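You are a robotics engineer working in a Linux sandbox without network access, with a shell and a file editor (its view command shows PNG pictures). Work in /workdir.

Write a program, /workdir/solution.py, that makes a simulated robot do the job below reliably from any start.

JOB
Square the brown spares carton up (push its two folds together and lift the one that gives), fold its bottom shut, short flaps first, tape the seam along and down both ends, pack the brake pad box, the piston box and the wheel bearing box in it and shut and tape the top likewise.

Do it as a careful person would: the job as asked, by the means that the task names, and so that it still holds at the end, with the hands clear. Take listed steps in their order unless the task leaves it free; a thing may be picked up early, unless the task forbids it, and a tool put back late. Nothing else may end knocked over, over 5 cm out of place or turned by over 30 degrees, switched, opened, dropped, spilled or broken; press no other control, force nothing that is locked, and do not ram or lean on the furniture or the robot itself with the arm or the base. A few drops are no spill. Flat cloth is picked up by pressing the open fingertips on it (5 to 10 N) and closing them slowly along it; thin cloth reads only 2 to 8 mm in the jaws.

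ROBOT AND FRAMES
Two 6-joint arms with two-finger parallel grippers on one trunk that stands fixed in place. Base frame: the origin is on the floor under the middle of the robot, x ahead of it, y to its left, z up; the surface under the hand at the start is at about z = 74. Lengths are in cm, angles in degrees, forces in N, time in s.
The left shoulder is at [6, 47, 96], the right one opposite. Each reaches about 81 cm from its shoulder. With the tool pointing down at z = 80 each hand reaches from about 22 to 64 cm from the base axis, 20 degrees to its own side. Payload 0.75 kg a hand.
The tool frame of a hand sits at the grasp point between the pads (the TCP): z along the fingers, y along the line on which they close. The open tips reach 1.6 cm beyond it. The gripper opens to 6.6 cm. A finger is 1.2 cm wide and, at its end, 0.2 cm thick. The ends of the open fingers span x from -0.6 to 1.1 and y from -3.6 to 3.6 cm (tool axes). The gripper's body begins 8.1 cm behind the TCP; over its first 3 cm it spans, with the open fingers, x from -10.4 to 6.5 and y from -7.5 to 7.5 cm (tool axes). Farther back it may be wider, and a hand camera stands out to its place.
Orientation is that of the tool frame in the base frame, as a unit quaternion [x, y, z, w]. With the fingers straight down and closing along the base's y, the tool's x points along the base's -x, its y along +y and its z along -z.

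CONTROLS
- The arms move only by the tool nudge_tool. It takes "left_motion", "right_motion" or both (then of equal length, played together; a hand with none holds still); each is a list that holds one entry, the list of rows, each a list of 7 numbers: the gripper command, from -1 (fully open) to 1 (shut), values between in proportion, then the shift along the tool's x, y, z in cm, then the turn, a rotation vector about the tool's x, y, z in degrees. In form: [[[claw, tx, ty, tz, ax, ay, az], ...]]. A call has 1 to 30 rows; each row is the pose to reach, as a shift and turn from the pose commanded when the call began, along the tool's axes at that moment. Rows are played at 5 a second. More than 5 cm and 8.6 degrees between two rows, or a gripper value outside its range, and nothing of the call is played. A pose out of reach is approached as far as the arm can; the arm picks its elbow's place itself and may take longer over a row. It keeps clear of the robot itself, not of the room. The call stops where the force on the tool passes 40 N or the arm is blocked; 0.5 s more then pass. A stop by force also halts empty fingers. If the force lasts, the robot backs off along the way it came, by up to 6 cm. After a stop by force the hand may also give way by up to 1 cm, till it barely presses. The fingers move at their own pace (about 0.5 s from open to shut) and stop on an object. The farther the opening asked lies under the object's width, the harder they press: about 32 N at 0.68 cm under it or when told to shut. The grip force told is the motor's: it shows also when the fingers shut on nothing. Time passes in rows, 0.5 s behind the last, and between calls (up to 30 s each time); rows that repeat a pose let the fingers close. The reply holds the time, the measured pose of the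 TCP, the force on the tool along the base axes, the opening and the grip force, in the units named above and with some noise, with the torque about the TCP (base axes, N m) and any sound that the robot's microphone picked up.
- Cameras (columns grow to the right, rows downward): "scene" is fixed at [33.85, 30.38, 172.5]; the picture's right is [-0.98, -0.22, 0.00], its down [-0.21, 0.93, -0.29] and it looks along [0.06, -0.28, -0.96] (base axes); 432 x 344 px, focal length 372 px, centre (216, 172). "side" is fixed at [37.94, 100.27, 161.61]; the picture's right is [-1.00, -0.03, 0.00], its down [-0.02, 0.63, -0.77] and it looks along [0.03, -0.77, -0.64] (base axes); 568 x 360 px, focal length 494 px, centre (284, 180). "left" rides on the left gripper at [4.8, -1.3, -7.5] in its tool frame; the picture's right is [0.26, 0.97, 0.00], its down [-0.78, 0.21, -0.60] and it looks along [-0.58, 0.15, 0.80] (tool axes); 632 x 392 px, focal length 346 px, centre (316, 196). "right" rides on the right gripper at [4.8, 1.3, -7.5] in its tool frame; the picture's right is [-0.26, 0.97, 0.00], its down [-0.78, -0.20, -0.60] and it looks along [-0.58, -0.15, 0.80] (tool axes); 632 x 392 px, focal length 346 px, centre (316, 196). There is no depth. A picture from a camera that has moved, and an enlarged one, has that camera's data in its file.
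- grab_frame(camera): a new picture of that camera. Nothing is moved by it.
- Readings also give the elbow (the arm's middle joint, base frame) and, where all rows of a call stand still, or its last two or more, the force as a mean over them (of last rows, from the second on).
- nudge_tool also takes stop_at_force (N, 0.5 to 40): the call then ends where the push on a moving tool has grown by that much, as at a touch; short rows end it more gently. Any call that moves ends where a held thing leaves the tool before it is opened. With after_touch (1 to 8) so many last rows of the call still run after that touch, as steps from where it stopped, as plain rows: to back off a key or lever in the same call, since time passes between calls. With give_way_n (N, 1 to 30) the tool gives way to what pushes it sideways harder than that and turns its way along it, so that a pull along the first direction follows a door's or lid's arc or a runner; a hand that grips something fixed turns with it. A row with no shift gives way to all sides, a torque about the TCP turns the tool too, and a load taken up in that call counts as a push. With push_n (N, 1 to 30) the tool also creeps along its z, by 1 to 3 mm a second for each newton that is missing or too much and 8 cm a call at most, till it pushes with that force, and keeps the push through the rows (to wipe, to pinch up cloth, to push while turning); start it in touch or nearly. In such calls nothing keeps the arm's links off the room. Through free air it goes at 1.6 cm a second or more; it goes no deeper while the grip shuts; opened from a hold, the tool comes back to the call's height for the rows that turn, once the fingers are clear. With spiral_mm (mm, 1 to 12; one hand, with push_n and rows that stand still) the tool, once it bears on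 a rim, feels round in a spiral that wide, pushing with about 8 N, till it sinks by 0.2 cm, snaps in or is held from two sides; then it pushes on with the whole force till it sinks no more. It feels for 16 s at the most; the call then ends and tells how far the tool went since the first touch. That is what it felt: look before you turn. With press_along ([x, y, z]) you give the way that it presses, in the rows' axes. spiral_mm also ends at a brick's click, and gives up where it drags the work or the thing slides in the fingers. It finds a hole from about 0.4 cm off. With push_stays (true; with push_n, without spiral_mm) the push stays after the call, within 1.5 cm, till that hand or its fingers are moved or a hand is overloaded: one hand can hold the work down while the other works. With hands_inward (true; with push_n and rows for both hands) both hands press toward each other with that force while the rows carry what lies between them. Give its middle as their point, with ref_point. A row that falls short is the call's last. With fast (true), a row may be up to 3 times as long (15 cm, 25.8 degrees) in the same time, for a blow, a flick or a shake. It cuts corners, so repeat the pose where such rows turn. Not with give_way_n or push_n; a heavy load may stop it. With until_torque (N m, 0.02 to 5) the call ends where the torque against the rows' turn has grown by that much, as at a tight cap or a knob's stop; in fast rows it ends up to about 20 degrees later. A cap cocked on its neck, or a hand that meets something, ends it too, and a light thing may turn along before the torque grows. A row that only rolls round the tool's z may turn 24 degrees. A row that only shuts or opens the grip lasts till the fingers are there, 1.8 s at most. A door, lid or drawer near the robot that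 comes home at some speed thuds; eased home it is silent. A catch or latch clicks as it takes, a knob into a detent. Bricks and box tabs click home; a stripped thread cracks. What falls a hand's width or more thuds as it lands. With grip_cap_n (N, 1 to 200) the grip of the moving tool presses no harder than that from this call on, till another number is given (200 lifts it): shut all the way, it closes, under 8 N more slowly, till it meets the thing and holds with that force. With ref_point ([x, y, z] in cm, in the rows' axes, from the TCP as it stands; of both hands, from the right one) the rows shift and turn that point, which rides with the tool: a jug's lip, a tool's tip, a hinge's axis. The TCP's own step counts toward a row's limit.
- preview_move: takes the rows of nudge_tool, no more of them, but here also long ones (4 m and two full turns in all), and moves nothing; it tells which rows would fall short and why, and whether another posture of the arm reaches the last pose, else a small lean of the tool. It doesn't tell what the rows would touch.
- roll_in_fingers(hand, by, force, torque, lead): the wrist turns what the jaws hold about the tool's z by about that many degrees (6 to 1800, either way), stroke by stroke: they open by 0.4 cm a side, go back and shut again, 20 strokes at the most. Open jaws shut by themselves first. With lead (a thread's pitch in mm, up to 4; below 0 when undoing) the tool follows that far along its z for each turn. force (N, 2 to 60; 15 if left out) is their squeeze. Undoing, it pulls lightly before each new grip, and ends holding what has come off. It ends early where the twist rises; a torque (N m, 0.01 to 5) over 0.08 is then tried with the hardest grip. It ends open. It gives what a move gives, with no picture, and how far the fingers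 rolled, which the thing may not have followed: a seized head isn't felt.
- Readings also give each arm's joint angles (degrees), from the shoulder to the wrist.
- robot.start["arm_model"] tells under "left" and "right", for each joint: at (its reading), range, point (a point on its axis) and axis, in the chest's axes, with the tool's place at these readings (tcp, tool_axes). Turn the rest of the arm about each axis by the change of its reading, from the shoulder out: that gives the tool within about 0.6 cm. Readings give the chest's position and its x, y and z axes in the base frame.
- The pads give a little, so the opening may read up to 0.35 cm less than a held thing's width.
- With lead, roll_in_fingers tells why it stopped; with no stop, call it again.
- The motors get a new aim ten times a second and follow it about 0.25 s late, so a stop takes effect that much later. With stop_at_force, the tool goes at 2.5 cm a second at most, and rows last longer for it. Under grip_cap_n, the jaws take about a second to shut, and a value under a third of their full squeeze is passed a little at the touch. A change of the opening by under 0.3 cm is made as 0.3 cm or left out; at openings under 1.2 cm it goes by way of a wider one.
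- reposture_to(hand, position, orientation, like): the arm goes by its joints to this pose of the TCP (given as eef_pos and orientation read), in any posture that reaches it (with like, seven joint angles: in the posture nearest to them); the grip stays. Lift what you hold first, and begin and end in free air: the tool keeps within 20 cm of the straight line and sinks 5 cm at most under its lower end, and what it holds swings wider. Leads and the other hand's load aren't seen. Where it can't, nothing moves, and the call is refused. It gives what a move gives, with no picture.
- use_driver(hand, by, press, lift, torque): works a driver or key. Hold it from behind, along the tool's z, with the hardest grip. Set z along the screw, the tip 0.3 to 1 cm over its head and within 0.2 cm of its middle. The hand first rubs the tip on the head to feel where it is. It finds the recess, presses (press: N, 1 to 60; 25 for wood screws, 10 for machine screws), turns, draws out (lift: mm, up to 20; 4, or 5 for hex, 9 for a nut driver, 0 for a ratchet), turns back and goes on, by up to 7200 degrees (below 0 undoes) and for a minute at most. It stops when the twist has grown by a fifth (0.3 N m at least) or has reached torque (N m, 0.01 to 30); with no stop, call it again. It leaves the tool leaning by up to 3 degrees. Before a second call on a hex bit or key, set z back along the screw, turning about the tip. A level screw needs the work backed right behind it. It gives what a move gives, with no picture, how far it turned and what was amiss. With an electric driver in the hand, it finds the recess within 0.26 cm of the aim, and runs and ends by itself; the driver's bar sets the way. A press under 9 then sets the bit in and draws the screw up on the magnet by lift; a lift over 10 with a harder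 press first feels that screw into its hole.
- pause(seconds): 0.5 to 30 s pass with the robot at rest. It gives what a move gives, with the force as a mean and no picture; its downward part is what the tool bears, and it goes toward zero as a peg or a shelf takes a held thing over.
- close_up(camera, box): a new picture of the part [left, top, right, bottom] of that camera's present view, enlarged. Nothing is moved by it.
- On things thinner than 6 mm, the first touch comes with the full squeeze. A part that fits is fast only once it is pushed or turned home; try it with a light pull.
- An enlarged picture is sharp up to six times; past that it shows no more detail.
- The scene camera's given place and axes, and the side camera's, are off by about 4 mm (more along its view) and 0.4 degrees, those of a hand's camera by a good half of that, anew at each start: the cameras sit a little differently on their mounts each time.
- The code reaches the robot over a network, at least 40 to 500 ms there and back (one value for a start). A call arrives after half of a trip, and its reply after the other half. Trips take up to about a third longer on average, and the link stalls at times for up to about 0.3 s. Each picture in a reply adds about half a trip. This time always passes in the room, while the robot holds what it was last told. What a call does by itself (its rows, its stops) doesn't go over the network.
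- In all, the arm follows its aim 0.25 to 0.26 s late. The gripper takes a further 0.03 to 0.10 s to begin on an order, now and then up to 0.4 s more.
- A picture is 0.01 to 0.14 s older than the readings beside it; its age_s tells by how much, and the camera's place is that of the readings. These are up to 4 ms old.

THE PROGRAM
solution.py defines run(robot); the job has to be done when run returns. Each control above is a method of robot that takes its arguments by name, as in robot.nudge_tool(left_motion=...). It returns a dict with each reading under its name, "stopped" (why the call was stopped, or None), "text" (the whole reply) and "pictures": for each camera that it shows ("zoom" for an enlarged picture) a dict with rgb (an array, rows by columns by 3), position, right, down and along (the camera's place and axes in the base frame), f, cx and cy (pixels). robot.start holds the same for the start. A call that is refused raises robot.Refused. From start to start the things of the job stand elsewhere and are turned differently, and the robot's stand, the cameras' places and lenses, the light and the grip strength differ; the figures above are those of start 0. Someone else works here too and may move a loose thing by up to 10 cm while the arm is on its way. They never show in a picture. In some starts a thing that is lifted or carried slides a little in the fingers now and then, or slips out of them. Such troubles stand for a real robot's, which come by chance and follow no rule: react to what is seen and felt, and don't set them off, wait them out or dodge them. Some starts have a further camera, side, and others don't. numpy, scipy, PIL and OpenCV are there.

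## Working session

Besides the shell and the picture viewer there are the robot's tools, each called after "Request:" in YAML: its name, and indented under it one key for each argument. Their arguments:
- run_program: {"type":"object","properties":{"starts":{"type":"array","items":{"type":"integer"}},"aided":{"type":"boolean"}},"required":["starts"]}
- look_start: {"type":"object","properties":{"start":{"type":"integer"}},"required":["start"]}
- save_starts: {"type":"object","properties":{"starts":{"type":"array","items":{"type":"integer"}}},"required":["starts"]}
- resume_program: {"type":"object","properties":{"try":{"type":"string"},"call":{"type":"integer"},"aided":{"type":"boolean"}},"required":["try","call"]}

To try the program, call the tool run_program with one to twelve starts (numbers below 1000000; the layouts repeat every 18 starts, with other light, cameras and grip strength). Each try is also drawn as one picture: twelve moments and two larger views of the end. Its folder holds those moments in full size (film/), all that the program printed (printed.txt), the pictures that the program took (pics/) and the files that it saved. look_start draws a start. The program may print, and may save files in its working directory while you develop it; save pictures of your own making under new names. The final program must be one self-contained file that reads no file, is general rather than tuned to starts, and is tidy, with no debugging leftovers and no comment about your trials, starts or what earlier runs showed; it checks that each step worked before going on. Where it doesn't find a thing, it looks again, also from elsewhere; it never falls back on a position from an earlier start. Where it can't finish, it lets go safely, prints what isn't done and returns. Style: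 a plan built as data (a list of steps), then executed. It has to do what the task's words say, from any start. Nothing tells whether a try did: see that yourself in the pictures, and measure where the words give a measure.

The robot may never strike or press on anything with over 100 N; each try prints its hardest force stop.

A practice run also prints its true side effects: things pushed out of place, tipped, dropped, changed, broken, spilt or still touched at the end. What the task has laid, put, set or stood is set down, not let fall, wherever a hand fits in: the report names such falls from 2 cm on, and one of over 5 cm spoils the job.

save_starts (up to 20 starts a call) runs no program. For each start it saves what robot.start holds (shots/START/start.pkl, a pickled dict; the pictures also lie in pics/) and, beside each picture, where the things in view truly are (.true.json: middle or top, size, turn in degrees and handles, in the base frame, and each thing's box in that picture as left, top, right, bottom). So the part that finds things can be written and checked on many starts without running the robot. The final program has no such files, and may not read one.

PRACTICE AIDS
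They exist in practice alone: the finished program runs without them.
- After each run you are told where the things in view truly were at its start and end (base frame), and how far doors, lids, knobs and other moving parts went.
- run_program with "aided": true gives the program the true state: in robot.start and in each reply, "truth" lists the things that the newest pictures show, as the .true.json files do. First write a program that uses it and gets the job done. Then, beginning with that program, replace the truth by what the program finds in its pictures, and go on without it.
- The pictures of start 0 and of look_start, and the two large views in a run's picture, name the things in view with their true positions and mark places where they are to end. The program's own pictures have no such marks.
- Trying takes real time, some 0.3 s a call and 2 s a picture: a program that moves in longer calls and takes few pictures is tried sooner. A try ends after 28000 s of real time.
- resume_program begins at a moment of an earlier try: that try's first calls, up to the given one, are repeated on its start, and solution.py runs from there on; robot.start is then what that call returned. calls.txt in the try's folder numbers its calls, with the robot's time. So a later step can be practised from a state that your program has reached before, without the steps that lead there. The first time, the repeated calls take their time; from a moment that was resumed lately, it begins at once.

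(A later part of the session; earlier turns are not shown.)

Request:
run_program:
  starts: [10,11,12,13,14,15,16,17,0,1,6,9]
  aided: true

```text
start 10: the program ran to its end; ended at 1515 s after 582 calls; force stops 0; side effects: none; picture: runs/115_start10/film.png
truly, at the start (base frame, cm): brake pad box middle [46.7, 5.0, 75.5], turned 10.0 degrees; brown spares carton inside top [35.3, -26.2, 81.8], turned -86.0 degrees; piston box middle [33.7, -2.1, 76.6], turned -34.0 degrees; wheel bearing box middle [60.3, -7.5, 75.4], turned -89.0 degrees; brown spares carton left bottom flap middle [31.0, -23.5, 74.8], turned to 0.0 degrees (shut 90.0, open 0.0); brown spares carton front bottom flap middle [30.9, -26.6, 74.2], turned to 0.0 degrees (shut 90.0, open 0.0); brown spares carton back bottom flap middle [32.0, -41.5, 75.1], turned to 0.0 degrees (shut 90.0, open 0.0); brown spares carton left wall middle [39.5, -22.9, 74.8], turned to 2.0 degrees (shut 90.0, open 0.0); brown spares carton back wall middle [40.9, -40.8, 75.1], turned to 178.0 degrees (shut 90.0, open 0.0); brown spares carton right bottom flap middle [32.6, -44.5, 74.4], turned to -0.0 degrees (shut 90.0, open 0.0); brown spares carton right wall middle [41.1, -43.9, 74.4], turned to 2.0 degrees (shut 90.0, open 0.0); brown spares carton left top flap middle [48.0, -22.2, 74.8], turned to 0.0 degrees (shut 90.0, open 0.0); brown spares carton front top flap middle [48.6, -25.2, 74.2], turned to 0.0 degrees (shut 90.0, open 0.0); brown spares carton back top flap middle [49.7, -40.2, 75.1], turned to 0.0 degrees (shut 90.0, open 0.0)
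truly, at the end (base frame, cm): brown spares carton middle [47.3, -17.9, 79.2], turned -100.0 degrees; brake pad box middle [41.6, -13.0, 76.2], turned 28.0 degrees; brown spares carton inside top [39.8, -16.5, 74.8], turned -100.0 degrees; piston box middle [40.9, -22.1, 77.3], turned -53.0 degrees; wheel bearing box middle [42.4, -12.9, 79.1], turned -154.0 degrees; brown spares carton right top flap middle [38.5, -23.3, 83.9], turned to 90.0 degrees (shut 90.0, open 0.0); brown spares carton back top flap middle [36.0, -15.8, 84.3], turned to 90.3 degrees (shut 90.0, open 0.0); brown spares carton right wall middle [37.9, -27.0, 79.2], turned to 89.9 degrees (shut 90.0, open 0.0); brown spares carton front top flap middle [43.6, -17.2, 84.3], turned to 90.3 degrees (shut 90.0, open 0.0); brown spares carton back wall middle [32.2, -15.2, 79.2], turned to 90.1 degrees (shut 90.0, open 0.0); brown spares carton left top flap middle [41.0, -9.8, 83.9], turned to 90.0 degrees (shut 90.0, open 0.0); brown spares carton right bottom flap middle [38.5, -23.3, 74.5], turned to 89.7 degrees (shut 90.0, open 0.0); brown spares carton back bottom flap middle [36.0, -15.8, 74.2], turned to 90.0 degrees (shut 90.0, open 0.0); brown spares carton front bottom flap middle [43.6, -17.2, 74.2], turned to 90.0 degrees (shut 90.0, open 0.0); brown spares carton left wall middle [41.7, -6.0, 79.2], turned to 89.9 degrees (shut 90.0, open 0.0); brown spares carton left bottom flap middle [41.0, -9.8, 74.5], turned to 89.7 degrees (shut 90.0, open 0.0)
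truly, parts that move: brown spares carton left bottom flap turns from 90 (shut) to 0 (open) degrees: 0 at the start, 0 to 110.2 on the way, 89.7 at the end; brown spares carton front bottom flap turns from 90 (shut) to 0 (open) degrees: 0 at the start, 0 to 90.3 on the way, 90 at the end; brown spares carton back bottom flap turns from 90 (shut) to 0 (open) degrees: 0 at the start, 0 to 90.4 on the way, 90 at the end; brown spares carton left wall turns from 90 (shut) to 0 (open) degrees: 2 at the start, 2 to 135 on the way, 89.9 at the end; brown spares carton back wall turns from 90 (shut) to 0 (open) degrees: 178 at the start, 45 to 178 on the way, 90.1 at the end; brown spares carton right bottom flap turns from 90 (shut) to 0 (open) degrees: -0 at the start, -0 to 112.2 on the way, 89.7 at the end; brown spares carton right wall turns from 90 (shut) to 0 (open) degrees: 2 at the start, 2 to 135 on the way, 89.9 at the end; brown spares carton left top flap turns from 90 (shut) to 0 (open) degrees: 0 at the start, 0 to 110.3 on the way, 90 at the end
reached step 13 of 13

start 11: the program ran to its end; ended at 615 s after 297 calls; force stops 1, the hardest at 40 N; side effects: spares gun is still touched; picture: runs/115_start11/film.png
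truly, at the start (base frame, cm): brown spares carton middle [45.0, -16.1, 74.2], turned -74.0 degrees; brake pad box middle [32.7, 8.4, 75.5], turned 34.0 degrees; brown spares carton inside top [40.7, -17.3, 81.8], turned -74.0 degrees; piston box middle [50.1, 12.2, 76.6], turned -77.0 degrees; wheel bearing box middle [42.1, 27.1, 75.4], turned -138.0 degrees; brown spares carton left bottom flap middle [36.0, -15.5, 74.8], turned to 0.0 degrees (shut 90.0, open 0.0); brown spares carton front bottom flap middle [36.5, -18.5, 74.2], turned to 0.0 degrees (shut 90.0, open 0.0); brown spares carton back bottom flap middle [40.7, -32.9, 75.1], turned to 0.0 degrees (shut 90.0, open 0.0); brown spares carton left wall middle [44.2, -13.2, 74.8], turned to 2.0 degrees (shut 90.0, open 0.0); brown spares carton right bottom flap middle [41.9, -35.7, 74.4], turned to -0.0 degrees (shut 90.0, open 0.0); brown spares carton back wall middle [49.2, -30.5, 75.1], turned to 178.0 degrees (shut 90.0, open 0.0); brown spares carton right wall middle [50.1, -33.4, 74.4], turned to 2.0 degrees (shut 90.0, open 0.0); brown spares carton left top flap middle [52.3, -10.8, 74.8], turned to 0.0 degrees (shut 90.0, open 0.0); brown spares carton front top flap middle [53.6, -13.6, 74.2], turned to 0.0 degrees (shut 90.0, open 0.0); brown spares carton back top flap middle [57.7, -28.0, 75.1], turned to 0.0 degrees (shut 90.0, open 0.0); brown spares carton right top flap middle [58.2, -31.0, 74.4], turned to -0.0 degrees (shut 90.0, open 0.0)
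truly, at the end (base frame, cm): brown spares carton middle [32.0, -16.1, 86.6], turned -98.0 degrees; brake pad box middle [54.3, 29.9, 75.5], turned 0.0 degrees; brown spares carton inside top [39.6, -17.2, 91.1], turned -98.0 degrees; piston box middle [53.4, 21.3, 76.6], turned -5.0 degrees; wheel bearing box middle [42.4, 31.8, 75.4], turned 180.0 degrees; red tape gun middle [44.4, -53.6, 77.3], turned -1.0 degrees; brown spares carton right top flap middle [38.0, -27.8, 78.2], turned to -0.0 degrees (shut 90.0, open 0.0); brown spares carton right wall middle [38.0, -27.8, 86.6], turned to 90.0 degrees (shut 90.0, open 0.0); brown spares carton left bottom flap middle [40.6, -10.4, 91.3], turned to 90.0 degrees (shut 90.0, open 0.0); brown spares carton front bottom flap middle [35.7, -16.7, 91.7], turned to 90.3 degrees (shut 90.0, open 0.0); brown spares carton left wall middle [41.1, -6.7, 86.6], turned to 90.0 degrees (shut 90.0, open 0.0); brown spares carton back bottom flap middle [43.4, -17.8, 91.7], turned to 90.3 degrees (shut 90.0, open 0.0); brown spares carton right bottom flap middle [38.6, -24.0, 91.3], turned to 90.0 degrees (shut 90.0, open 0.0); brown spares carton back top flap middle [47.1, -18.3, 77.8], turned to 1.2 degrees (shut 90.0, open 0.0); brown spares carton front top flap middle [32.0, -16.1, 77.8], turned to 0.7 degrees (shut 90.0, open 0.0); brown spares carton back wall middle [47.2, -18.3, 86.6], turned to 90.0 degrees (shut 90.0, open 0.0)
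truly, parts that move: brown spares carton left bottom flap turns from 90 (shut) to 0 (open) degrees: 0 at the start, 0 to 114.9 on the way, 90 at the end; brown spares carton front bottom flap turns from 90 (shut) to 0 (open) degrees: 0 at the start, 0 to 90.4 on the way, 90.3 at the end; brown spares carton back bottom flap turns from 90 (shut) to 0 (open) degrees: 0 at the start, 0 to 90.3 on the way, 90.3 at the end; brown spares carton left wall turns from 90 (shut) to 0 (open) degrees: 2 at the start, 2 to 135 on the way, 90 at the end; brown spares carton right bottom flap turns from 90 (shut) to 0 (open) degrees: -0 at the start, -0 to 114.5 on the way, 90 at the end; brown spares carton back wall turns from 90 (shut) to 0 (open) degrees: 178 at the start, 45 to 178 on the way, 90 at the end; brown spares carton right wall turns from 90 (shut) to 0 (open) degrees: 2 at the start, 2 to 135 on the way, 90 at the end; brown spares carton left top flap turns from 90 (shut) to 0 (open) degrees: 0 at the start, 0 to 0 on the way, 0 at the end

start 12: the program ran to its end; ended at 1448 s after 601 calls; force stops 0; side effects: none; picture: runs/115_start12/film.png
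truly, at the start (base frame, cm): brown spares carton middle [50.0, -2.5, 74.2], turned -90.0 degrees; brake pad box middle [41.1, 13.9, 75.5], turned -152.0 degrees; brown spares carton inside top [45.5, -2.5, 81.8], turned -90.0 degrees; piston box middle [36.6, 26.0, 76.6], turned -82.0 degrees; wheel bearing box middle [64.2, 28.1, 75.4], turned 21.0 degrees; brown spares carton back bottom flap middle [41.1, -17.5, 75.1], turned to 0.0 degrees (shut 90.0, open 0.0); brown spares carton front bottom flap middle [41.1, -2.5, 74.2], turned to 0.0 degrees (shut 90.0, open 0.0); brown spares carton left bottom flap middle [41.5, 0.5, 74.8], turned to 0.0 degrees (shut 90.0, open 0.0); brown spares carton back wall middle [50.0, -17.5, 75.1], turned to 178.0 degrees (shut 90.0, open 0.0); brown spares carton left wall middle [50.0, 0.5, 74.8], turned to 2.0 degrees (shut 90.0, open 0.0); brown spares carton back top flap middle [58.9, -17.5, 75.1], turned to 0.0 degrees (shut 90.0, open 0.0); brown spares carton front top flap middle [58.9, -2.5, 74.2], turned to 0.0 degrees (shut 90.0, open 0.0); brown spares carton left top flap middle [58.5, 0.5, 74.8], turned to 0.0 degrees (shut 90.0, open 0.0)
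truly, at the end (base frame, cm): brown spares carton middle [46.5, -17.7, 79.2], turned -101.0 degrees; brake pad box middle [41.1, -12.7, 76.2], turned -156.0 degrees; brown spares carton inside top [39.0, -16.2, 74.8], turned -101.0 degrees; piston box middle [39.9, -21.2, 77.3], turned 125.0 degrees; wheel bearing box middle [41.5, -12.6, 79.1], turned 25.0 degrees; brown spares carton right top flap middle [37.7, -23.0, 83.9], turned to 90.0 degrees (shut 90.0, open 0.0); brown spares carton back top flap middle [35.2, -15.5, 84.3], turned to 90.3 degrees (shut 90.0, open 0.0); brown spares carton right wall middle [36.9, -26.7, 79.2], turned to 89.9 degrees (shut 90.0, open 0.0); brown spares carton front top flap middle [42.8, -17.0, 84.3], turned to 90.3 degrees (shut 90.0, open 0.0); brown spares carton back wall middle [31.4, -14.8, 79.2], turned to 90.1 degrees (shut 90.0, open 0.0); brown spares carton left top flap middle [40.3, -9.5, 83.9], turned to 90.0 degrees (shut 90.0, open 0.0); brown spares carton back bottom flap middle [35.2, -15.5, 74.2], turned to 90.0 degrees (shut 90.0, open 0.0); brown spares carton front bottom flap middle [42.8, -17.0, 74.2], turned to 90.0 degrees (shut 90.0, open 0.0); brown spares carton left wall middle [41.0, -5.7, 79.2], turned to 89.9 degrees (shut 90.0, open 0.0); brown spares carton left bottom flap middle [40.3, -9.5, 74.5], turned to 89.7 degrees (shut 90.0, open 0.0); red tape gun middle [53.9, -43.5, 76.9], turned 1.0 degrees
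truly, parts that move: brown spares carton back bottom flap turns from 90 (shut) to 0 (open) degrees: 0 at the start, 0 to 90.4 on the way, 90 at the end; brown spares carton front bottom flap turns from 90 (shut) to 0 (open) degrees: 0 at the start, 0 to 90.3 on the way, 90 at the end; brown spares carton left bottom flap turns from 90 (shut) to 0 (open) degrees: 0 at the start, 0 to 115 on the way, 89.7 at the end; brown spares carton back wall turns from 90 (shut) to 0 (open) degrees: 178 at the start, 46.7 to 178 on the way, 90.1 at the end; brown spares carton left wall turns from 90 (shut) to 0 (open) degrees: 2 at the start, 2 to 133.3 on the way, 89.9 at the end; brown spares carton back top flap turns from 90 (shut) to 0 (open) degrees: 0 at the start, -0.8 to 90.3 on the way, 90.3 at the end; brown spares carton front top flap turns from 90 (shut) to 0 (open) degrees: 0 at the start, -6 to 90.3 on the way, 90.3 at the end; brown spares carton left top flap turns from 90 (shut) to 0 (open) degrees: 0 at the start, 0 to 115 on the way, 90 at the end
reached step 13 of 13

start 13: the program ran to its end; ended at 1435 s after 617 calls; force stops 0; side effects: none; picture: runs/115_start13/film.png
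truly, at the start (base frame, cm): brown spares carton middle [48.9, -18.9, 74.2], turned -81.0 degrees; brake pad box middle [38.0, 0.7, 75.5], turned 109.0 degrees; brown spares carton inside top [44.5, -19.6, 81.8], turned -81.0 degrees; piston box middle [40.1, 17.9, 76.6], turned -13.0 degrees; wheel bearing box middle [50.5, 0.7, 75.4], turned 126.0 degrees; brown spares carton back bottom flap middle [42.5, -35.1, 75.1], turned to 0.0 degrees (shut 90.0, open 0.0); brown spares carton front bottom flap middle [40.1, -20.3, 74.2], turned to 0.0 degrees (shut 90.0, open 0.0); brown spares carton back wall middle [51.2, -33.7, 75.1], turned to 178.0 degrees (shut 90.0, open 0.0); brown spares carton left bottom flap middle [40.0, -17.3, 74.8], turned to 0.0 degrees (shut 90.0, open 0.0); brown spares carton left wall middle [48.4, -15.9, 74.8], turned to 2.0 degrees (shut 90.0, open 0.0); brown spares carton right bottom flap middle [43.3, -38.0, 74.4], turned to -0.0 degrees (shut 90.0, open 0.0); brown spares carton right wall middle [51.7, -36.7, 74.4], turned to 2.0 degrees (shut 90.0, open 0.0); brown spares carton back top flap middle [60.0, -32.3, 75.1], turned to 0.0 degrees (shut 90.0, open 0.0); brown spares carton front top flap middle [57.6, -17.5, 74.2], turned to 0.0 degrees (shut 90.0, open 0.0); brown spares carton left top flap middle [56.8, -14.6, 74.8], turned to 0.0 degrees (shut 90.0, open 0.0); brown spares carton right top flap middle [60.1, -35.3, 74.4], turned to -0.0 degrees (shut 90.0, open 0.0)
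truly, at the end (base frame, cm): brown spares carton middle [47.4, -17.1, 79.2], turned -100.0 degrees; brake pad box middle [42.3, -12.0, 76.2], turned -153.0 degrees; brown spares carton inside top [39.8, -15.7, 74.8], turned -100.0 degrees; piston box middle [40.8, -20.8, 77.3], turned -52.0 degrees; wheel bearing box middle [41.8, -12.1, 79.1], turned -154.0 degrees; brown spares carton right top flap middle [38.6, -22.5, 83.9], turned to 90.0 degrees (shut 90.0, open 0.0); brown spares carton back top flap middle [36.0, -15.1, 84.3], turned to 90.3 degrees (shut 90.0, open 0.0); brown spares carton right wall middle [38.0, -26.3, 79.2], turned to 89.8 degrees (shut 90.0, open 0.0); brown spares carton front top flap middle [43.6, -16.4, 84.3], turned to 90.3 degrees (shut 90.0, open 0.0); brown spares carton back wall middle [32.3, -14.4, 79.2], turned to 90.2 degrees (shut 90.0, open 0.0); brown spares carton left top flap middle [41.0, -9.0, 83.9], turned to 90.0 degrees (shut 90.0, open 0.0); brown spares carton back bottom flap middle [36.0, -15.1, 74.2], turned to 90.0 degrees (shut 90.0, open 0.0); brown spares carton front bottom flap middle [43.6, -16.4, 74.2], turned to 90.0 degrees (shut 90.0, open 0.0); brown spares carton left wall middle [41.7, -5.2, 79.2], turned to 89.8 degrees (shut 90.0, open 0.0); brown spares carton left bottom flap middle [41.0, -9.0, 74.5], turned to 89.7 degrees (shut 90.0, open 0.0)
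truly, parts that move: brown spares carton back bottom flap turns from 90 (shut) to 0 (open) degrees: 0 at the start, 0 to 90.3 on the way, 90 at the end; brown spares carton front bottom flap turns from 90 (shut) to 0 (open) degrees: 0 at the start, 0 to 90.3 on the way, 90 at the end; brown spares carton back wall turns from 90 (shut) to 0 (open) degrees: 178 at the start, 45.2 to 178 on the way, 90.2 at the end; brown spares carton left bottom flap turns from 90 (shut) to 0 (open) degrees: 0 at the start, 0 to 114.6 on the way, 89.7 at the end; brown spares carton left wall turns from 90 (shut) to 0 (open) degrees: 2 at the start, 2 to 134.8 on the way, 89.8 at the end; brown spares carton right bottom flap turns from 90 (shut) to 0 (open) degrees: -0 at the start, -0 to 111.9 on the way, 89.7 at the end; brown spares carton right wall turns from 90 (shut) to 0 (open) degrees: 2 at the start, 2 to 134.8 on the way, 89.8 at the end; brown spares carton back top flap turns from 90 (shut) to 0 (open) degrees: 0 at the start, -0.5 to 90.3 on the way, 90.3 at the end
reached step 13 of 13

start 14: the program ran to its end; ended at 945 s after 445 calls; force stops 0; side effects: none; picture: runs/115_start14/film.png
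truly, at the start (base frame, cm): brown spares carton middle [38.4, -17.4, 74.2], turned -108.0 degrees; brake pad box middle [53.7, 16.2, 75.5], turned -66.0 degrees; brown spares carton inside top [34.2, -16.0, 81.8], turned -108.0 degrees; piston box middle [35.0, 5.3, 76.6], turned 135.0 degrees; wheel bearing box middle [51.8, 4.1, 75.4], turned 164.0 degrees; brown spares carton back top flap middle [42.4, -34.3, 75.1], turned to 0.0 degrees (shut 90.0, open 0.0); brown spares carton right top flap middle [41.1, -37.1, 74.4], turned to -0.0 degrees (shut 90.0, open 0.0); brown spares carton back wall middle [33.9, -31.7, 75.1], turned to 178.0 degrees (shut 90.0, open 0.0); brown spares carton front top flap middle [46.9, -20.1, 74.2], turned to 0.0 degrees (shut 90.0, open 0.0); brown spares carton right wall middle [33.0, -34.5, 74.4], turned to 2.0 degrees (shut 90.0, open 0.0); brown spares carton left top flap middle [47.4, -17.1, 74.8], turned to 0.0 degrees (shut 90.0, open 0.0); red tape gun middle [44.4, -53.5, 76.9], turned 0.0 degrees; brown spares carton left wall middle [39.4, -14.5, 74.8], turned to 2.0 degrees (shut 90.0, open 0.0); brown spares carton back bottom flap middle [25.4, -29.0, 75.1], turned to 0.0 degrees (shut 90.0, open 0.0); brown spares carton right bottom flap middle [24.9, -32.0, 74.4], turned to -0.0 degrees (shut 90.0, open 0.0); brown spares carton front bottom flap middle [30.0, -14.7, 74.2], turned to 0.0 degrees (shut 90.0, open 0.0)
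truly, at the end (base frame, cm): brown spares carton middle [48.2, 0.7, 79.2], turned -90.0 degrees; brake pad box middle [60.6, 21.5, 75.5], turned -66.0 degrees; brown spares carton inside top [40.5, 0.7, 74.8], turned -90.0 degrees; piston box middle [29.8, 15.9, 76.6], turned -180.0 degrees; wheel bearing box middle [52.1, 18.2, 75.4], turned 120.0 degrees; brown spares carton left wall middle [40.6, 11.4, 79.2], turned to 89.9 degrees (shut 90.0, open 0.0); brown spares carton left top flap middle [40.6, 11.3, 87.7], turned to 0.9 degrees (shut 90.0, open 0.0); brown spares carton front top flap middle [48.2, 0.7, 88.1], turned to -0.4 degrees (shut 90.0, open 0.0); brown spares carton left bottom flap middle [40.6, 7.6, 74.6], turned to 90.0 degrees (shut 90.0, open 0.0); brown spares carton right top flap middle [40.5, -9.9, 87.7], turned to 1.4 degrees (shut 90.0, open 0.0); brown spares carton front bottom flap middle [44.4, 0.7, 74.2], turned to 90.2 degrees (shut 90.0, open 0.0); brown spares carton back top flap middle [32.9, 0.7, 88.1], turned to 1.3 degrees (shut 90.0, open 0.0); box of zip ties middle [83.0, 40.0, 76.5], turned -114.0 degrees; brown spares carton back bottom flap middle [36.7, 0.7, 74.2], turned to 90.3 degrees (shut 90.0, open 0.0); leaflet middle [76.0, -8.1, 87.3], turned -80.0 degrees; brown spares carton back wall middle [32.8, 0.7, 79.2], turned to 90.1 degrees (shut 90.0, open 0.0)
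truly, parts that move: brown spares carton back top flap turns from 90 (shut) to 0 (open) degrees: 0 at the start, -0.6 to 7.6 on the way, 1.3 at the end; brown spares carton right top flap turns from 90 (shut) to 0 (open) degrees: -0 at the start, -0 to 2.8 on the way, 1.4 at the end; brown spares carton back wall turns from 90 (shut) to 0 (open) degrees: 178 at the start, 45.1 to 178 on the way, 90.1 at the end; brown spares carton front top flap turns from 90 (shut) to 0 (open) degrees: 0 at the start, -6.3 to 2.5 on the way, -0.4 at the end; brown spares carton right wall turns from 90 (shut) to 0 (open) degrees: 2 at the start, 2 to 134.9 on the way, 89.9 at the end; brown spares carton left top flap turns from 90 (shut) to 0 (open) degrees: 0 at the start, 0 to 0.9 on the way, 0.9 at the end; brown spares carton left wall turns from 90 (shut) to 0 (open) degrees: 2 at the start, 2 to 134.9 on the way, 89.9 at the end; brown spares carton back bottom flap turns from 90 (shut) to 0 (open) degrees: 0 at the start, 0 to 90.4 on the way, 90.3 at the end
reached step 7 of 13

start 15: the program ran to its end; ended at 265 s after 137 calls; force stops 3, the hardest at 45 N; side effects: none; picture: runs/115_start15/film.png
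truly, at the start (base frame, cm): brown spares carton middle [32.6, -14.2, 74.2], turned -94.0 degrees; brake pad box middle [41.7, 5.9, 75.5], turned 36.0 degrees; brown spares carton inside top [28.1, -13.8, 81.8], turned -94.0 degrees; piston box middle [31.5, 15.6, 76.6], turned 107.0 degrees; wheel bearing box middle [55.3, 13.9, 75.4], turned 169.0 degrees; brown spares carton left top flap middle [41.2, -11.7, 74.8], turned to 0.0 degrees (shut 90.0, open 0.0); brown spares carton front top flap middle [41.4, -14.8, 74.2], turned to 0.0 degrees (shut 90.0, open 0.0); brown spares carton left wall middle [32.8, -11.1, 74.8], turned to 2.0 degrees (shut 90.0, open 0.0); brown spares carton back top flap middle [40.4, -29.7, 75.1], turned to 0.0 degrees (shut 90.0, open 0.0); brown spares carton back wall middle [31.5, -29.1, 75.1], turned to 178.0 degrees (shut 90.0, open 0.0); brown spares carton left bottom flap middle [24.3, -10.6, 74.8], turned to 0.0 degrees (shut 90.0, open 0.0); brown spares carton front bottom flap middle [23.7, -13.5, 74.2], turned to 0.0 degrees (shut 90.0, open 0.0); brown spares carton right top flap middle [39.8, -32.7, 74.4], turned to -0.0 degrees (shut 90.0, open 0.0); brown spares carton right wall middle [31.3, -32.1, 74.4], turned to 2.0 degrees (shut 90.0, open 0.0); brown spares carton back bottom flap middle [22.7, -28.5, 75.1], turned to 0.0 degrees (shut 90.0, open 0.0); brown spares carton right bottom flap middle [22.8, -31.5, 74.4], turned to -0.0 degrees (shut 90.0, open 0.0)
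truly, at the end (base frame, cm): brown spares carton middle [32.7, -14.3, 74.2], turned -94.0 degrees; brake pad box middle [54.3, 23.3, 75.5], turned -1.0 degrees; brown spares carton inside top [28.2, -14.0, 81.8], turned -94.0 degrees; piston box middle [30.0, 15.6, 76.6], turned -1.0 degrees; wheel bearing box middle [55.3, 13.9, 75.4], turned 169.0 degrees; brown spares carton back wall middle [31.7, -29.2, 75.1], turned to 178.0 degrees (shut 90.0, open 0.0); brown spares carton left bottom flap middle [24.4, -10.7, 74.8], turned to 0.3 degrees (shut 90.0, open 0.0); brown spares carton right wall middle [31.5, -32.3, 74.4], turned to 2.0 degrees (shut 90.0, open 0.0); brown spares carton left wall middle [32.9, -11.3, 74.8], turned to 2.0 degrees (shut 90.0, open 0.0); brown spares carton back top flap middle [40.6, -29.8, 75.1], turned to 0.0 degrees (shut 90.0, open 0.0); brown spares carton front bottom flap middle [23.8, -13.7, 74.2], turned to 0.0 degrees (shut 90.0, open 0.0); brown spares carton right top flap middle [40.0, -32.8, 74.4], turned to -0.0 degrees (shut 90.0, open 0.0); brown spares carton back bottom flap middle [22.9, -28.7, 75.1], turned to 0.0 degrees (shut 90.0, open 0.0); brown spares carton right bottom flap middle [23.1, -31.7, 74.4], turned to -0.0 degrees (shut 90.0, open 0.0); brown spares carton left top flap middle [41.3, -11.8, 74.8], turned to 0.0 degrees (shut 90.0, open 0.0); brown spares carton front top flap middle [41.5, -14.8, 74.2], turned to 0.0 degrees (shut 90.0, open 0.0)
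truly, parts that move: brown spares carton left top flap turns from 90 (shut) to 0 (open) degrees: 0 at the start, 0 to 0 on the way, 0 at the end; brown spares carton front top flap turns from 90 (shut) to 0 (open) degrees: 0 at the start, 0 to 0 on the way, 0 at the end; brown spares carton left wall turns from 90 (shut) to 0 (open) degrees: 2 at the start, 2 to 2 on the way, 2 at the end; brown spares carton back top flap turns from 90 (shut) to 0 (open) degrees: 0 at the start, 0 to 0 on the way, 0 at the end; brown spares carton back wall turns from 90 (shut) to 0 (open) degrees: 178 at the start, 178 to 178 on the way, 178 at the end; brown spares carton left bottom flap turns from 90 (shut) to 0 (open) degrees: 0 at the start, 0 to 0.4 on the way, 0.3 at the end; brown spares carton front bottom flap turns from 90 (shut) to 0 (open) degrees: 0 at the start, 0 to 0 on the way, 0 at the end; brown spares carton right top flap turns from 90 (shut) to 0 (open) degrees: -0 at the start, -0 to -0 on the way, -0 at the end
reached step 2 of 13

start 16: the program ran to its end; ended at 637 s after 309 calls; force stops 0; side effects: spares carton back bottom is still touched; spares gun is still touched; picture: runs/115_start16/film.png
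truly, at the start (base frame, cm): brown spares carton middle [40.5, -11.3, 74.2], turned -71.0 degrees; brake pad box middle [48.1, 10.2, 75.5], turned -47.0 degrees; brown spares carton inside top [36.3, -12.7, 81.8], turned -71.0 degrees; piston box middle [50.6, 28.9, 76.6], turned -120.0 degrees; wheel bearing box middle [31.8, 26.4, 75.4], turned 34.0 degrees; brown spares carton back bottom flap middle [36.9, -28.3, 75.1], turned to 0.0 degrees (shut 90.0, open 0.0); brown spares carton front bottom flap middle [32.1, -14.1, 74.2], turned to 0.0 degrees (shut 90.0, open 0.0); brown spares carton left bottom flap middle [31.5, -11.1, 74.8], turned to 0.0 degrees (shut 90.0, open 0.0); brown spares carton back wall middle [45.3, -25.5, 75.1], turned to 178.0 degrees (shut 90.0, open 0.0); brown spares carton left wall middle [39.6, -8.4, 74.8], turned to 2.0 degrees (shut 90.0, open 0.0); brown spares carton right bottom flap middle [38.2, -31.1, 74.4], turned to -0.0 degrees (shut 90.0, open 0.0); brown spares carton right wall middle [46.3, -28.4, 74.4], turned to 2.0 degrees (shut 90.0, open 0.0); brown spares carton left top flap middle [47.6, -5.7, 74.8], turned to 0.0 degrees (shut 90.0, open 0.0); brown spares carton back top flap middle [53.7, -22.6, 75.1], turned to 0.0 degrees (shut 90.0, open 0.0); brown spares carton front top flap middle [49.0, -8.4, 74.2], turned to 0.0 degrees (shut 90.0, open 0.0); brown spares carton right top flap middle [54.3, -25.6, 74.4], turned to -0.0 degrees (shut 90.0, open 0.0)
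truly, at the end (base frame, cm): brown spares carton middle [32.1, -14.8, 86.6], turned -100.0 degrees; brake pad box middle [59.5, 22.0, 75.5], turned 1.0 degrees; brown spares carton inside top [39.7, -16.1, 91.1], turned -100.0 degrees; piston box middle [50.6, 28.9, 76.6], turned -120.0 degrees; wheel bearing box middle [33.5, 32.1, 75.4], turned 60.0 degrees; brown spares carton front bottom flap middle [35.9, -15.4, 91.7], turned to 90.2 degrees (shut 90.0, open 0.0); brown spares carton left bottom flap middle [40.9, -9.3, 91.3], turned to 90.1 degrees (shut 90.0, open 0.0); brown spares carton back bottom flap middle [43.5, -16.7, 91.7], turned to 90.4 degrees (shut 90.0, open 0.0); brown spares carton right bottom flap middle [38.5, -22.8, 91.3], turned to 90.1 degrees (shut 90.0, open 0.0); brown spares carton left wall middle [41.5, -5.5, 86.6], turned to 89.9 degrees (shut 90.0, open 0.0); brown spares carton back wall middle [47.3, -17.4, 86.6], turned to 90.1 degrees (shut 90.0, open 0.0); red tape gun middle [55.9, -49.1, 91.1], turned -2.0 degrees; brown spares carton right wall middle [37.9, -26.6, 86.6], turned to 89.9 degrees (shut 90.0, open 0.0); brown spares carton left top flap middle [41.5, -5.5, 78.1], turned to 0.0 degrees (shut 90.0, open 0.0); brown spares carton front top flap middle [32.1, -14.8, 77.8], turned to -0.7 degrees (shut 90.0, open 0.0); brown spares carton back top flap middle [47.2, -17.4, 77.8], turned to 1.9 degrees (shut 90.0, open 0.0)
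truly, parts that move: brown spares carton back bottom flap turns from 90 (shut) to 0 (open) degrees: 0 at the start, 0 to 90.4 on the way, 90.4 at the end; brown spares carton front bottom flap turns from 90 (shut) to 0 (open) degrees: 0 at the start, 0 to 90.3 on the way, 90.2 at the end; brown spares carton left bottom flap turns from 90 (shut) to 0 (open) degrees: 0 at the start, 0 to 115 on the way, 90.1 at the end; brown spares carton back wall turns from 90 (shut) to 0 (open) degrees: 178 at the start, 45.5 to 178 on the way, 90.1 at the end; brown spares carton left wall turns from 90 (shut) to 0 (open) degrees: 2 at the start, 2 to 134.5 on the way, 89.9 at the end; brown spares carton right bottom flap turns from 90 (shut) to 0 (open) degrees: -0 at the start, -0 to 113.2 on the way, 90.1 at the end; brown spares carton right wall turns from 90 (shut) to 0 (open) degrees: 2 at the start, 2 to 134.5 on the way, 89.9 at the end; brown spares carton left top flap turns from 90 (shut) to 0 (open) degrees: 0 at the start, 0 to 0 on the way, 0 at the end
reached step 5 of 13

start 17: the program ran to its end; ended at 1432 s after 639 calls; force stops 0; side effects: none; picture: runs/115_start17/film.png
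truly, at the start (base frame, cm): brown spares carton middle [46.5, -11.1, 74.2], turned -84.0 degrees; brake pad box middle [30.4, 4.0, 75.5], turned 178.0 degrees; brown spares carton inside top [42.0, -11.5, 81.8], turned -84.0 degrees; piston box middle [33.1, 23.8, 76.6], turned -157.0 degrees; wheel bearing box middle [46.4, 8.3, 75.4], turned 114.0 degrees; brown spares carton left bottom flap middle [37.7, -8.9, 74.8], turned to 0.0 degrees (shut 90.0, open 0.0); brown spares carton front bottom flap middle [37.6, -11.9, 74.2], turned to 0.0 degrees (shut 90.0, open 0.0); brown spares carton left wall middle [46.2, -8.1, 74.8], turned to 2.0 degrees (shut 90.0, open 0.0); brown spares carton back bottom flap middle [39.1, -26.8, 75.1], turned to 0.0 degrees (shut 90.0, open 0.0); brown spares carton back wall middle [47.9, -26.0, 75.1], turned to 178.0 degrees (shut 90.0, open 0.0); brown spares carton left top flap middle [54.6, -7.2, 74.8], turned to 0.0 degrees (shut 90.0, open 0.0); brown spares carton front top flap middle [55.3, -10.2, 74.2], turned to 0.0 degrees (shut 90.0, open 0.0); brown spares carton back top flap middle [56.7, -25.1, 75.1], turned to 0.0 degrees (shut 90.0, open 0.0)
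truly, at the end (base frame, cm): brown spares carton middle [46.9, -17.5, 79.2], turned -100.0 degrees; brake pad box middle [41.6, -12.6, 76.2], turned -153.0 degrees; piston box middle [40.5, -21.1, 77.3], turned 128.0 degrees; wheel bearing box middle [41.6, -13.0, 79.1], turned -154.0 degrees; brown spares carton right top flap middle [38.1, -22.9, 83.9], turned to 90.0 degrees (shut 90.0, open 0.0); brown spares carton back top flap middle [35.5, -15.5, 84.3], turned to 90.3 degrees (shut 90.0, open 0.0); brown spares carton right wall middle [37.5, -26.7, 79.2], turned to 89.9 degrees (shut 90.0, open 0.0); brown spares carton front top flap middle [43.2, -16.8, 84.3], turned to 90.3 degrees (shut 90.0, open 0.0); brown spares carton back wall middle [31.8, -14.8, 79.2], turned to 90.1 degrees (shut 90.0, open 0.0); brown spares carton left top flap middle [40.6, -9.4, 83.9], turned to 90.0 degrees (shut 90.0, open 0.0); brown spares carton back bottom flap middle [35.5, -15.5, 74.2], turned to 90.0 degrees (shut 90.0, open 0.0); brown spares carton left wall middle [41.2, -5.7, 79.2], turned to 89.9 degrees (shut 90.0, open 0.0); brown spares carton left bottom flap middle [40.6, -9.4, 74.5], turned to 89.7 degrees (shut 90.0, open 0.0); red tape gun middle [44.4, -53.6, 76.9], turned -1.0 degrees
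truly, parts that move: brown spares carton left bottom flap turns from 90 (shut) to 0 (open) degrees: 0 at the start, 0 to 114.8 on the way, 89.7 at the end; brown spares carton front bottom flap turns from 90 (shut) to 0 (open) degrees: 0 at the start, 0 to 90.3 on the way, 90 at the end; brown spares carton left wall turns from 90 (shut) to 0 (open) degrees: 2 at the start, 2 to 134.3 on the way, 89.9 at the end; brown spares carton back bottom flap turns from 90 (shut) to 0 (open) degrees: 0 at the start, 0 to 90.3 on the way, 90 at the end; brown spares carton back wall turns from 90 (shut) to 0 (open) degrees: 178 at the start, 45.7 to 178 on the way, 90.1 at the end; brown spares carton left top flap turns from 90 (shut) to 0 (open) degrees: 0 at the start, 0 to 113.9 on the way, 90 at the end; brown spares carton front top flap turns from 90 (shut) to 0 (open) degrees: 0 at the start, -3.8 to 90.3 on the way, 90.3 at the end; brown spares carton back top flap turns from 90 (shut) to 0 (open) degrees: 0 at the start, -1 to 90.3 on the way, 90.3 at the end
reached step 13 of 13

start 0: the program ran to its end; ended at 223 s after 109 calls; force stops 0; side effects: none; picture: runs/115_start0/film.png
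truly, at the start (base frame, cm): brown spares carton middle [44.7, -6.8, 74.2], turned -95.0 degrees; brake pad box middle [35.7, 30.8, 75.5], turned -66.0 degrees; brown spares carton inside top [40.2, -6.5, 81.8], turned -95.0 degrees; piston box middle [56.8, 17.9, 76.6], turned -100.0 degrees; wheel bearing box middle [49.8, 30.1, 75.4], turned -20.0 degrees; brown spares carton left bottom flap middle [36.5, -3.1, 74.8], turned to 0.0 degrees (shut 90.0, open 0.0); brown spares carton front bottom flap middle [35.8, -6.1, 74.2], turned to 0.0 degrees (shut 90.0, open 0.0); brown spares carton left wall middle [44.9, -3.8, 74.8], turned to 2.0 degrees (shut 90.0, open 0.0); brown spares carton back bottom flap middle [34.5, -21.0, 75.1], turned to 0.0 degrees (shut 90.0, open 0.0); brown spares carton back wall middle [43.3, -21.8, 75.1], turned to 178.0 degrees (shut 90.0, open 0.0); brown spares carton left top flap middle [53.4, -4.6, 74.8], turned to 0.0 degrees (shut 90.0, open 0.0); brown spares carton front top flap middle [53.5, -7.6, 74.2], turned to 0.0 degrees (shut 90.0, open 0.0); brown spares carton back top flap middle [52.2, -22.6, 75.1], turned to 0.0 degrees (shut 90.0, open 0.0); leaflet middle [71.5, -12.5, 87.3], turned -109.0 degrees
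truly, at the end (base frame, cm): brown spares carton middle [41.1, -2.4, 74.2], turned -89.0 degrees; brake pad box middle [34.5, 31.4, 75.5], turned -120.0 degrees; brown spares carton inside top [36.6, -2.5, 81.8], turned -89.0 degrees; piston box middle [56.8, 17.9, 76.6], turned -100.0 degrees; wheel bearing box middle [49.8, 30.1, 75.4], turned -20.0 degrees; brown spares carton left bottom flap middle [32.6, 0.5, 74.8], turned to 0.4 degrees (shut 90.0, open 0.0); brown spares carton left wall middle [41.1, 0.6, 74.8], turned to 2.0 degrees (shut 90.0, open 0.0); brown spares carton front bottom flap middle [32.2, -2.5, 74.2], turned to 0.0 degrees (shut 90.0, open 0.0); brown spares carton back bottom flap middle [32.3, -17.5, 75.1], turned to 0.0 degrees (shut 90.0, open 0.0); brown spares carton back wall middle [41.2, -17.4, 75.1], turned to 178.0 degrees (shut 90.0, open 0.0); brown spares carton left top flap middle [49.5, 0.6, 74.8], turned to 0.0 degrees (shut 90.0, open 0.0); brown spares carton back top flap middle [50.1, -17.4, 75.1], turned to 0.0 degrees (shut 90.0, open 0.0); brown spares carton front top flap middle [50.0, -2.4, 74.2], turned to 0.0 degrees (shut 90.0, open 0.0); red tape gun middle [44.4, -43.5, 76.9], turned 0.0 degrees; leaflet middle [71.5, -12.5, 87.3], turned -109.0 degrees
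truly, parts that move: brown spares carton left bottom flap turns from 90 (shut) to 0 (open) degrees: 0 at the start, 0 to 0.4 on the way, 0.4 at the end; brown spares carton front bottom flap turns from 90 (shut) to 0 (open) degrees: 0 at the start, 0 to 0 on the way, 0 at the end; brown spares carton left wall turns from 90 (shut) to 0 (open) degrees: 2 at the start, 2 to 2 on the way, 2 at the end; brown spares carton back bottom flap turns from 90 (shut) to 0 (open) degrees: 0 at the start, 0 to 0 on the way, 0 at the end; brown spares carton back wall turns from 90 (shut) to 0 (open) degrees: 178 at the start, 178 to 178 on the way, 178 at the end; brown spares carton left top flap turns from 90 (shut) to 0 (open) degrees: 0 at the start, 0 to 0 on the way, 0 at the end; brown spares carton front top flap turns from 90 (shut) to 0 (open) degrees: 0 at the start, 0 to 0 on the way, 0 at the end; brown spares carton back top flap turns from 90 (shut) to 0 (open) degrees: 0 at the start, 0 to 0 on the way, 0 at the end
reached step 2 of 13

start 1: the program ran to its end; ended at 1232 s after 553 calls; force stops 0; side effects: none; picture: runs/115_start1/film.png
truly, at the start (base frame, cm): brown spares carton middle [44.7, -5.0, 74.2], turned -83.0 degrees; brake pad box middle [33.9, 24.3, 75.5], turned 130.0 degrees; brown spares carton inside top [40.3, -5.5, 81.8], turned -83.0 degrees; piston box middle [46.4, 15.0, 76.6], turned -125.0 degrees; wheel bearing box middle [60.1, 16.8, 75.4], turned -154.0 degrees; brown spares carton front bottom flap middle [35.9, -6.1, 74.2], turned to 0.0 degrees (shut 90.0, open 0.0); brown spares carton left bottom flap middle [35.9, -3.0, 74.8], turned to 0.0 degrees (shut 90.0, open 0.0); brown spares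 carton back bottom flap middle [37.8, -20.9, 75.1], turned to 0.0 degrees (shut 90.0, open 0.0); brown spares carton right bottom flap middle [38.5, -23.9, 74.4], turned to -0.0 degrees (shut 90.0, open 0.0); brown spares carton left wall middle [44.3, -2.0, 74.8], turned to 2.0 degrees (shut 90.0, open 0.0); brown spares carton back wall middle [46.6, -19.8, 75.1], turned to 178.0 degrees (shut 90.0, open 0.0); brown spares carton right wall middle [47.0, -22.8, 74.4], turned to 2.0 degrees (shut 90.0, open 0.0); brown spares carton left top flap middle [52.8, -0.9, 74.8], turned to 0.0 degrees (shut 90.0, open 0.0); brown spares carton front top flap middle [53.5, -3.8, 74.2], turned to 0.0 degrees (shut 90.0, open 0.0); brown spares carton back top flap middle [55.4, -18.7, 75.1], turned to 0.0 degrees (shut 90.0, open 0.0); brown spares carton right top flap middle [55.4, -21.8, 74.4], turned to -0.0 degrees (shut 90.0, open 0.0)
truly, at the end (base frame, cm): brown spares carton middle [32.4, -15.2, 86.6], turned -100.0 degrees; brake pad box middle [34.0, 31.9, 75.5], turned 59.0 degrees; brown spares carton inside top [39.9, -16.5, 91.1], turned -100.0 degrees; piston box middle [51.8, 23.6, 76.6], turned 179.0 degrees; wheel bearing box middle [60.1, 16.8, 75.4], turned -154.0 degrees; brown spares carton right bottom flap middle [38.7, -23.3, 91.3], turned to 90.0 degrees (shut 90.0, open 0.0); brown spares carton front bottom flap middle [36.1, -15.9, 91.7], turned to 90.2 degrees (shut 90.0, open 0.0); brown spares carton left bottom flap middle [41.2, -9.8, 91.3], turned to 90.0 degrees (shut 90.0, open 0.0); brown spares carton back bottom flap middle [43.7, -17.3, 91.7], turned to 90.3 degrees (shut 90.0, open 0.0); brown spares carton right wall middle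 [38.0, -27.1, 86.6], turned to 89.9 degrees (shut 90.0, open 0.0); brown spares carton left wall middle [41.9, -6.0, 86.6], turned to 89.9 degrees (shut 90.0, open 0.0); brown spares carton back wall middle [47.5, -17.9, 86.6], turned to 90.1 degrees (shut 90.0, open 0.0); brown spares carton right top flap middle [38.0, -27.1, 78.2], turned to -0.0 degrees (shut 90.0, open 0.0); brown spares carton left top flap middle [41.9, -6.0, 78.2], turned to 0.0 degrees (shut 90.0, open 0.0); brown spares carton front top flap middle [32.4, -15.2, 77.8], turned to -0.2 degrees (shut 90.0, open 0.0); brown spares carton back top flap middle [47.4, -17.9, 77.8], turned to 1.6 degrees (shut 90.0, open 0.0)
truly, parts that move: brown spares carton front bottom flap turns from 90 (shut) to 0 (open) degrees: 0 at the start, 0 to 90.4 on the way, 90.2 at the end; brown spares carton left bottom flap turns from 90 (shut) to 0 (open) degrees: 0 at the start, 0 to 114.6 on the way, 90 at the end; brown spares carton back bottom flap turns from 90 (shut) to 0 (open) degrees: 0 at the start, 0 to 90.4 on the way, 90.3 at the end; brown spares carton right bottom flap turns from 90 (shut) to 0 (open) degrees: -0 at the start, -0 to 114.6 on the way, 90 at the end; brown spares carton left wall turns from 90 (shut) to 0 (open) degrees: 2 at the start, 2 to 133.8 on the way, 89.9 at the end; brown spares carton back wall turns from 90 (shut) to 0 (open) degrees: 178 at the start, 46.2 to 178 on the way, 90.1 at the end; brown spares carton right wall turns from 90 (shut) to 0 (open) degrees: 2 at the start, 2 to 133.8 on the way, 89.9 at the end; brown spares carton left top flap turns from 90 (shut) to 0 (open) degrees: 0 at the start, 0 to 0 on the way, 0 at the end
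reached step 5 of 13

start 6: the program did not end by itself; ended at 1341 s after 635 calls; force stops 0; side effects: spares carton back top is still touched; spares carton front top is still touched; spares gun is still touched; picture: runs/115_start6/film.png
truly, at the start (base frame, cm): brown spares carton middle [38.6, -24.8, 74.2], turned -87.0 degrees; brake pad box middle [33.4, 3.3, 75.5], turned 171.0 degrees; brown spares carton inside top [34.1, -25.0, 81.8], turned -87.0 degrees; piston box middle [45.3, 0.6, 76.6], turned -82.0 degrees; wheel bearing box middle [54.9, -2.2, 75.4], turned -18.0 degrees; brown spares carton back wall middle [39.3, -39.8, 75.1], turned to 178.0 degrees (shut 90.0, open 0.0); brown spares carton back bottom flap middle [30.4, -40.2, 75.1], turned to 0.0 degrees (shut 90.0, open 0.0); brown spares carton back top flap middle [48.1, -39.3, 75.1], turned to 0.0 degrees (shut 90.0, open 0.0); brown spares carton front bottom flap middle [29.7, -25.2, 74.2], turned to 0.0 degrees (shut 90.0, open 0.0); brown spares carton left bottom flap middle [29.9, -22.2, 74.8], turned to 0.0 degrees (shut 90.0, open 0.0); brown spares carton left wall middle [38.4, -21.8, 74.8], turned to 2.0 degrees (shut 90.0, open 0.0); brown spares carton front top flap middle [47.4, -24.4, 74.2], turned to 0.0 degrees (shut 90.0, open 0.0); brown spares carton left top flap middle [46.9, -21.4, 74.8], turned to 0.0 degrees (shut 90.0, open 0.0); red tape gun middle [49.4, -63.5, 76.9], turned 0.0 degrees
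truly, at the end (base frame, cm): brown spares carton middle [47.6, -17.4, 79.2], turned -100.0 degrees; brake pad box middle [42.2, -12.5, 76.2], turned -151.0 degrees; brown spares carton inside top [40.1, -16.0, 74.8], turned -100.0 degrees; piston box middle [41.7, -20.9, 77.3], turned -53.0 degrees; wheel bearing box middle [42.5, -12.5, 79.1], turned 26.0 degrees; brown spares carton back top flap middle [36.3, -15.4, 84.3], turned to 90.3 degrees (shut 90.0, open 0.0); brown spares carton front top flap middle [43.9, -16.7, 84.3], turned to 90.3 degrees (shut 90.0, open 0.0); brown spares carton left top flap middle [41.3, -9.3, 83.9], turned to 90.0 degrees (shut 90.0, open 0.0); brown spares carton right top flap middle [38.9, -22.8, 83.9], turned to 90.0 degrees (shut 90.0, open 0.0); brown spares carton back wall middle [32.5, -14.7, 79.2], turned to 90.1 degrees (shut 90.0, open 0.0); brown spares carton back bottom flap middle [36.3, -15.4, 74.2], turned to 90.0 degrees (shut 90.0, open 0.0); red tape gun middle [47.2, -31.3, 102.9], turned 83.0 degrees; brown spares carton front bottom flap middle [43.9, -16.7, 74.2], turned to 90.0 degrees (shut 90.0, open 0.0); brown spares carton left wall middle [41.9, -5.5, 79.2], turned to 89.9 degrees (shut 90.0, open 0.0); brown spares carton right wall middle [38.2, -26.6, 79.2], turned to 89.9 degrees (shut 90.0, open 0.0); brown spares carton left bottom flap middle [41.3, -9.3, 74.5], turned to 89.7 degrees (shut 90.0, open 0.0)
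truly, parts that move: brown spares carton back wall turns from 90 (shut) to 0 (open) degrees: 178 at the start, 46.5 to 178 on the way, 90.1 at the end; brown spares carton back bottom flap turns from 90 (shut) to 0 (open) degrees: 0 at the start, 0 to 90.3 on the way, 90 at the end; brown spares carton back top flap turns from 90 (shut) to 0 (open) degrees: 0 at the start, -1.6 to 90.3 on the way, 90.3 at the end; brown spares carton front bottom flap turns from 90 (shut) to 0 (open) degrees: 0 at the start, 0 to 90.3 on the way, 90 at the end; brown spares carton left bottom flap turns from 90 (shut) to 0 (open) degrees: 0 at the start, 0 to 113 on the way, 89.7 at the end; brown spares carton left wall turns from 90 (shut) to 0 (open) degrees: 2 at the start, 2 to 133.5 on the way, 89.9 at the end; brown spares carton front top flap turns from 90 (shut) to 0 (open) degrees: 0 at the start, -4.4 to 90.3 on the way, 90.3 at the end; brown spares carton left top flap turns from 90 (shut) to 0 (open) degrees: 0 at the start, 0 to 110.2 on the way, 90 at the end

start 9: the program ran to its end; ended at 1221 s after 546 calls; force stops 0; side effects: none; picture: runs/115_start9/film.png
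truly, at the start (base frame, cm): brown spares carton middle [40.0, -13.2, 74.2], turned -70.0 degrees; brake pad box middle [30.5, 5.8, 75.5], turned 48.0 degrees; brown spares carton inside top [35.8, -14.8, 81.8], turned -70.0 degrees; piston box middle [57.3, -0.1, 76.6], turned 83.0 degrees; wheel bearing box middle [43.9, 7.1, 75.4], turned -151.0 degrees; brown spares carton back bottom flap middle [36.8, -30.4, 75.1], turned to 0.0 degrees (shut 90.0, open 0.0); brown spares carton front bottom flap middle [31.6, -16.3, 74.2], turned to 0.0 degrees (shut 90.0, open 0.0); brown spares carton left bottom flap middle [30.9, -13.4, 74.8], turned to 0.0 degrees (shut 90.0, open 0.0); brown spares carton back wall middle [45.2, -27.3, 75.1], turned to 178.0 degrees (shut 90.0, open 0.0); brown spares carton left wall middle [38.9, -10.4, 74.8], turned to 2.0 degrees (shut 90.0, open 0.0); brown spares carton right bottom flap middle [38.2, -33.1, 74.4], turned to -0.0 degrees (shut 90.0, open 0.0); brown spares carton right wall middle [46.2, -30.1, 74.4], turned to 2.0 degrees (shut 90.0, open 0.0); brown spares carton back top flap middle [53.5, -24.2, 75.1], turned to 0.0 degrees (shut 90.0, open 0.0); brown spares carton left top flap middle [46.9, -7.5, 74.8], turned to 0.0 degrees (shut 90.0, open 0.0); brown spares carton front top flap middle [48.3, -10.1, 74.2], turned to 0.0 degrees (shut 90.0, open 0.0); brown spares carton right top flap middle [54.2, -27.2, 74.4], turned to -0.0 degrees (shut 90.0, open 0.0)
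truly, at the end (base frame, cm): brown spares carton middle [33.2, -14.8, 86.6], turned -101.0 degrees; brake pad box middle [30.2, 18.2, 75.5], turned -89.0 degrees; brown spares carton inside top [40.8, -16.2, 91.1], turned -101.0 degrees; piston box middle [62.1, 10.1, 76.6], turned -30.0 degrees; wheel bearing box middle [52.2, 18.1, 75.4], turned 120.0 degrees; brown spares carton right bottom flap middle [39.5, -22.9, 91.3], turned to 90.0 degrees (shut 90.0, open 0.0); brown spares carton front bottom flap middle [37.0, -15.5, 91.7], turned to 90.2 degrees (shut 90.0, open 0.0); brown spares carton left bottom flap middle [42.1, -9.4, 91.3], turned to 90.0 degrees (shut 90.0, open 0.0); brown spares carton back bottom flap middle [44.6, -16.9, 91.7], turned to 90.3 degrees (shut 90.0, open 0.0); brown spares carton right wall middle [38.8, -26.7, 86.6], turned to 90.0 degrees (shut 90.0, open 0.0); brown spares carton left wall middle [42.8, -5.7, 86.6], turned to 90.0 degrees (shut 90.0, open 0.0); brown spares carton back wall middle [48.3, -17.6, 86.6], turned to 90.0 degrees (shut 90.0, open 0.0); brown spares carton right top flap middle [38.8, -26.7, 78.2], turned to -0.0 degrees (shut 90.0, open 0.0); brown spares carton left top flap middle [42.8, -5.7, 78.2], turned to 0.0 degrees (shut 90.0, open 0.0); brown spares carton front top flap middle [33.3, -14.8, 77.8], turned to 0.7 degrees (shut 90.0, open 0.0); brown spares carton back top flap middle [48.3, -17.6, 77.8], turned to 1.3 degrees (shut 90.0, open 0.0)
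truly, parts that move: brown spares carton back bottom flap turns from 90 (shut) to 0 (open) degrees: 0 at the start, 0 to 90.4 on the way, 90.3 at the end; brown spares carton front bottom flap turns from 90 (shut) to 0 (open) degrees: 0 at the start, 0 to 90.4 on the way, 90.2 at the end; brown spares carton left bottom flap turns from 90 (shut) to 0 (open) degrees: 0 at the start, 0 to 115.1 on the way, 90 at the end; brown spares carton back wall turns from 90 (shut) to 0 (open) degrees: 178 at the start, 45 to 178 on the way, 90 at the end; brown spares carton left wall turns from 90 (shut) to 0 (open) degrees: 2 at the start, 2 to 135 on the way, 90 at the end; brown spares carton right bottom flap turns from 90 (shut) to 0 (open) degrees: -0 at the start, -0 to 115 on the way, 90 at the end; brown spares carton right wall turns from 90 (shut) to 0 (open) degrees: 2 at the start, 2 to 135 on the way, 90 at the end; brown spares carton back top flap turns from 90 (shut) to 0 (open) degrees: 0 at the start, -2.1 to 9.4 on the way, 1.3 at the end
reached step 5 of 13
```

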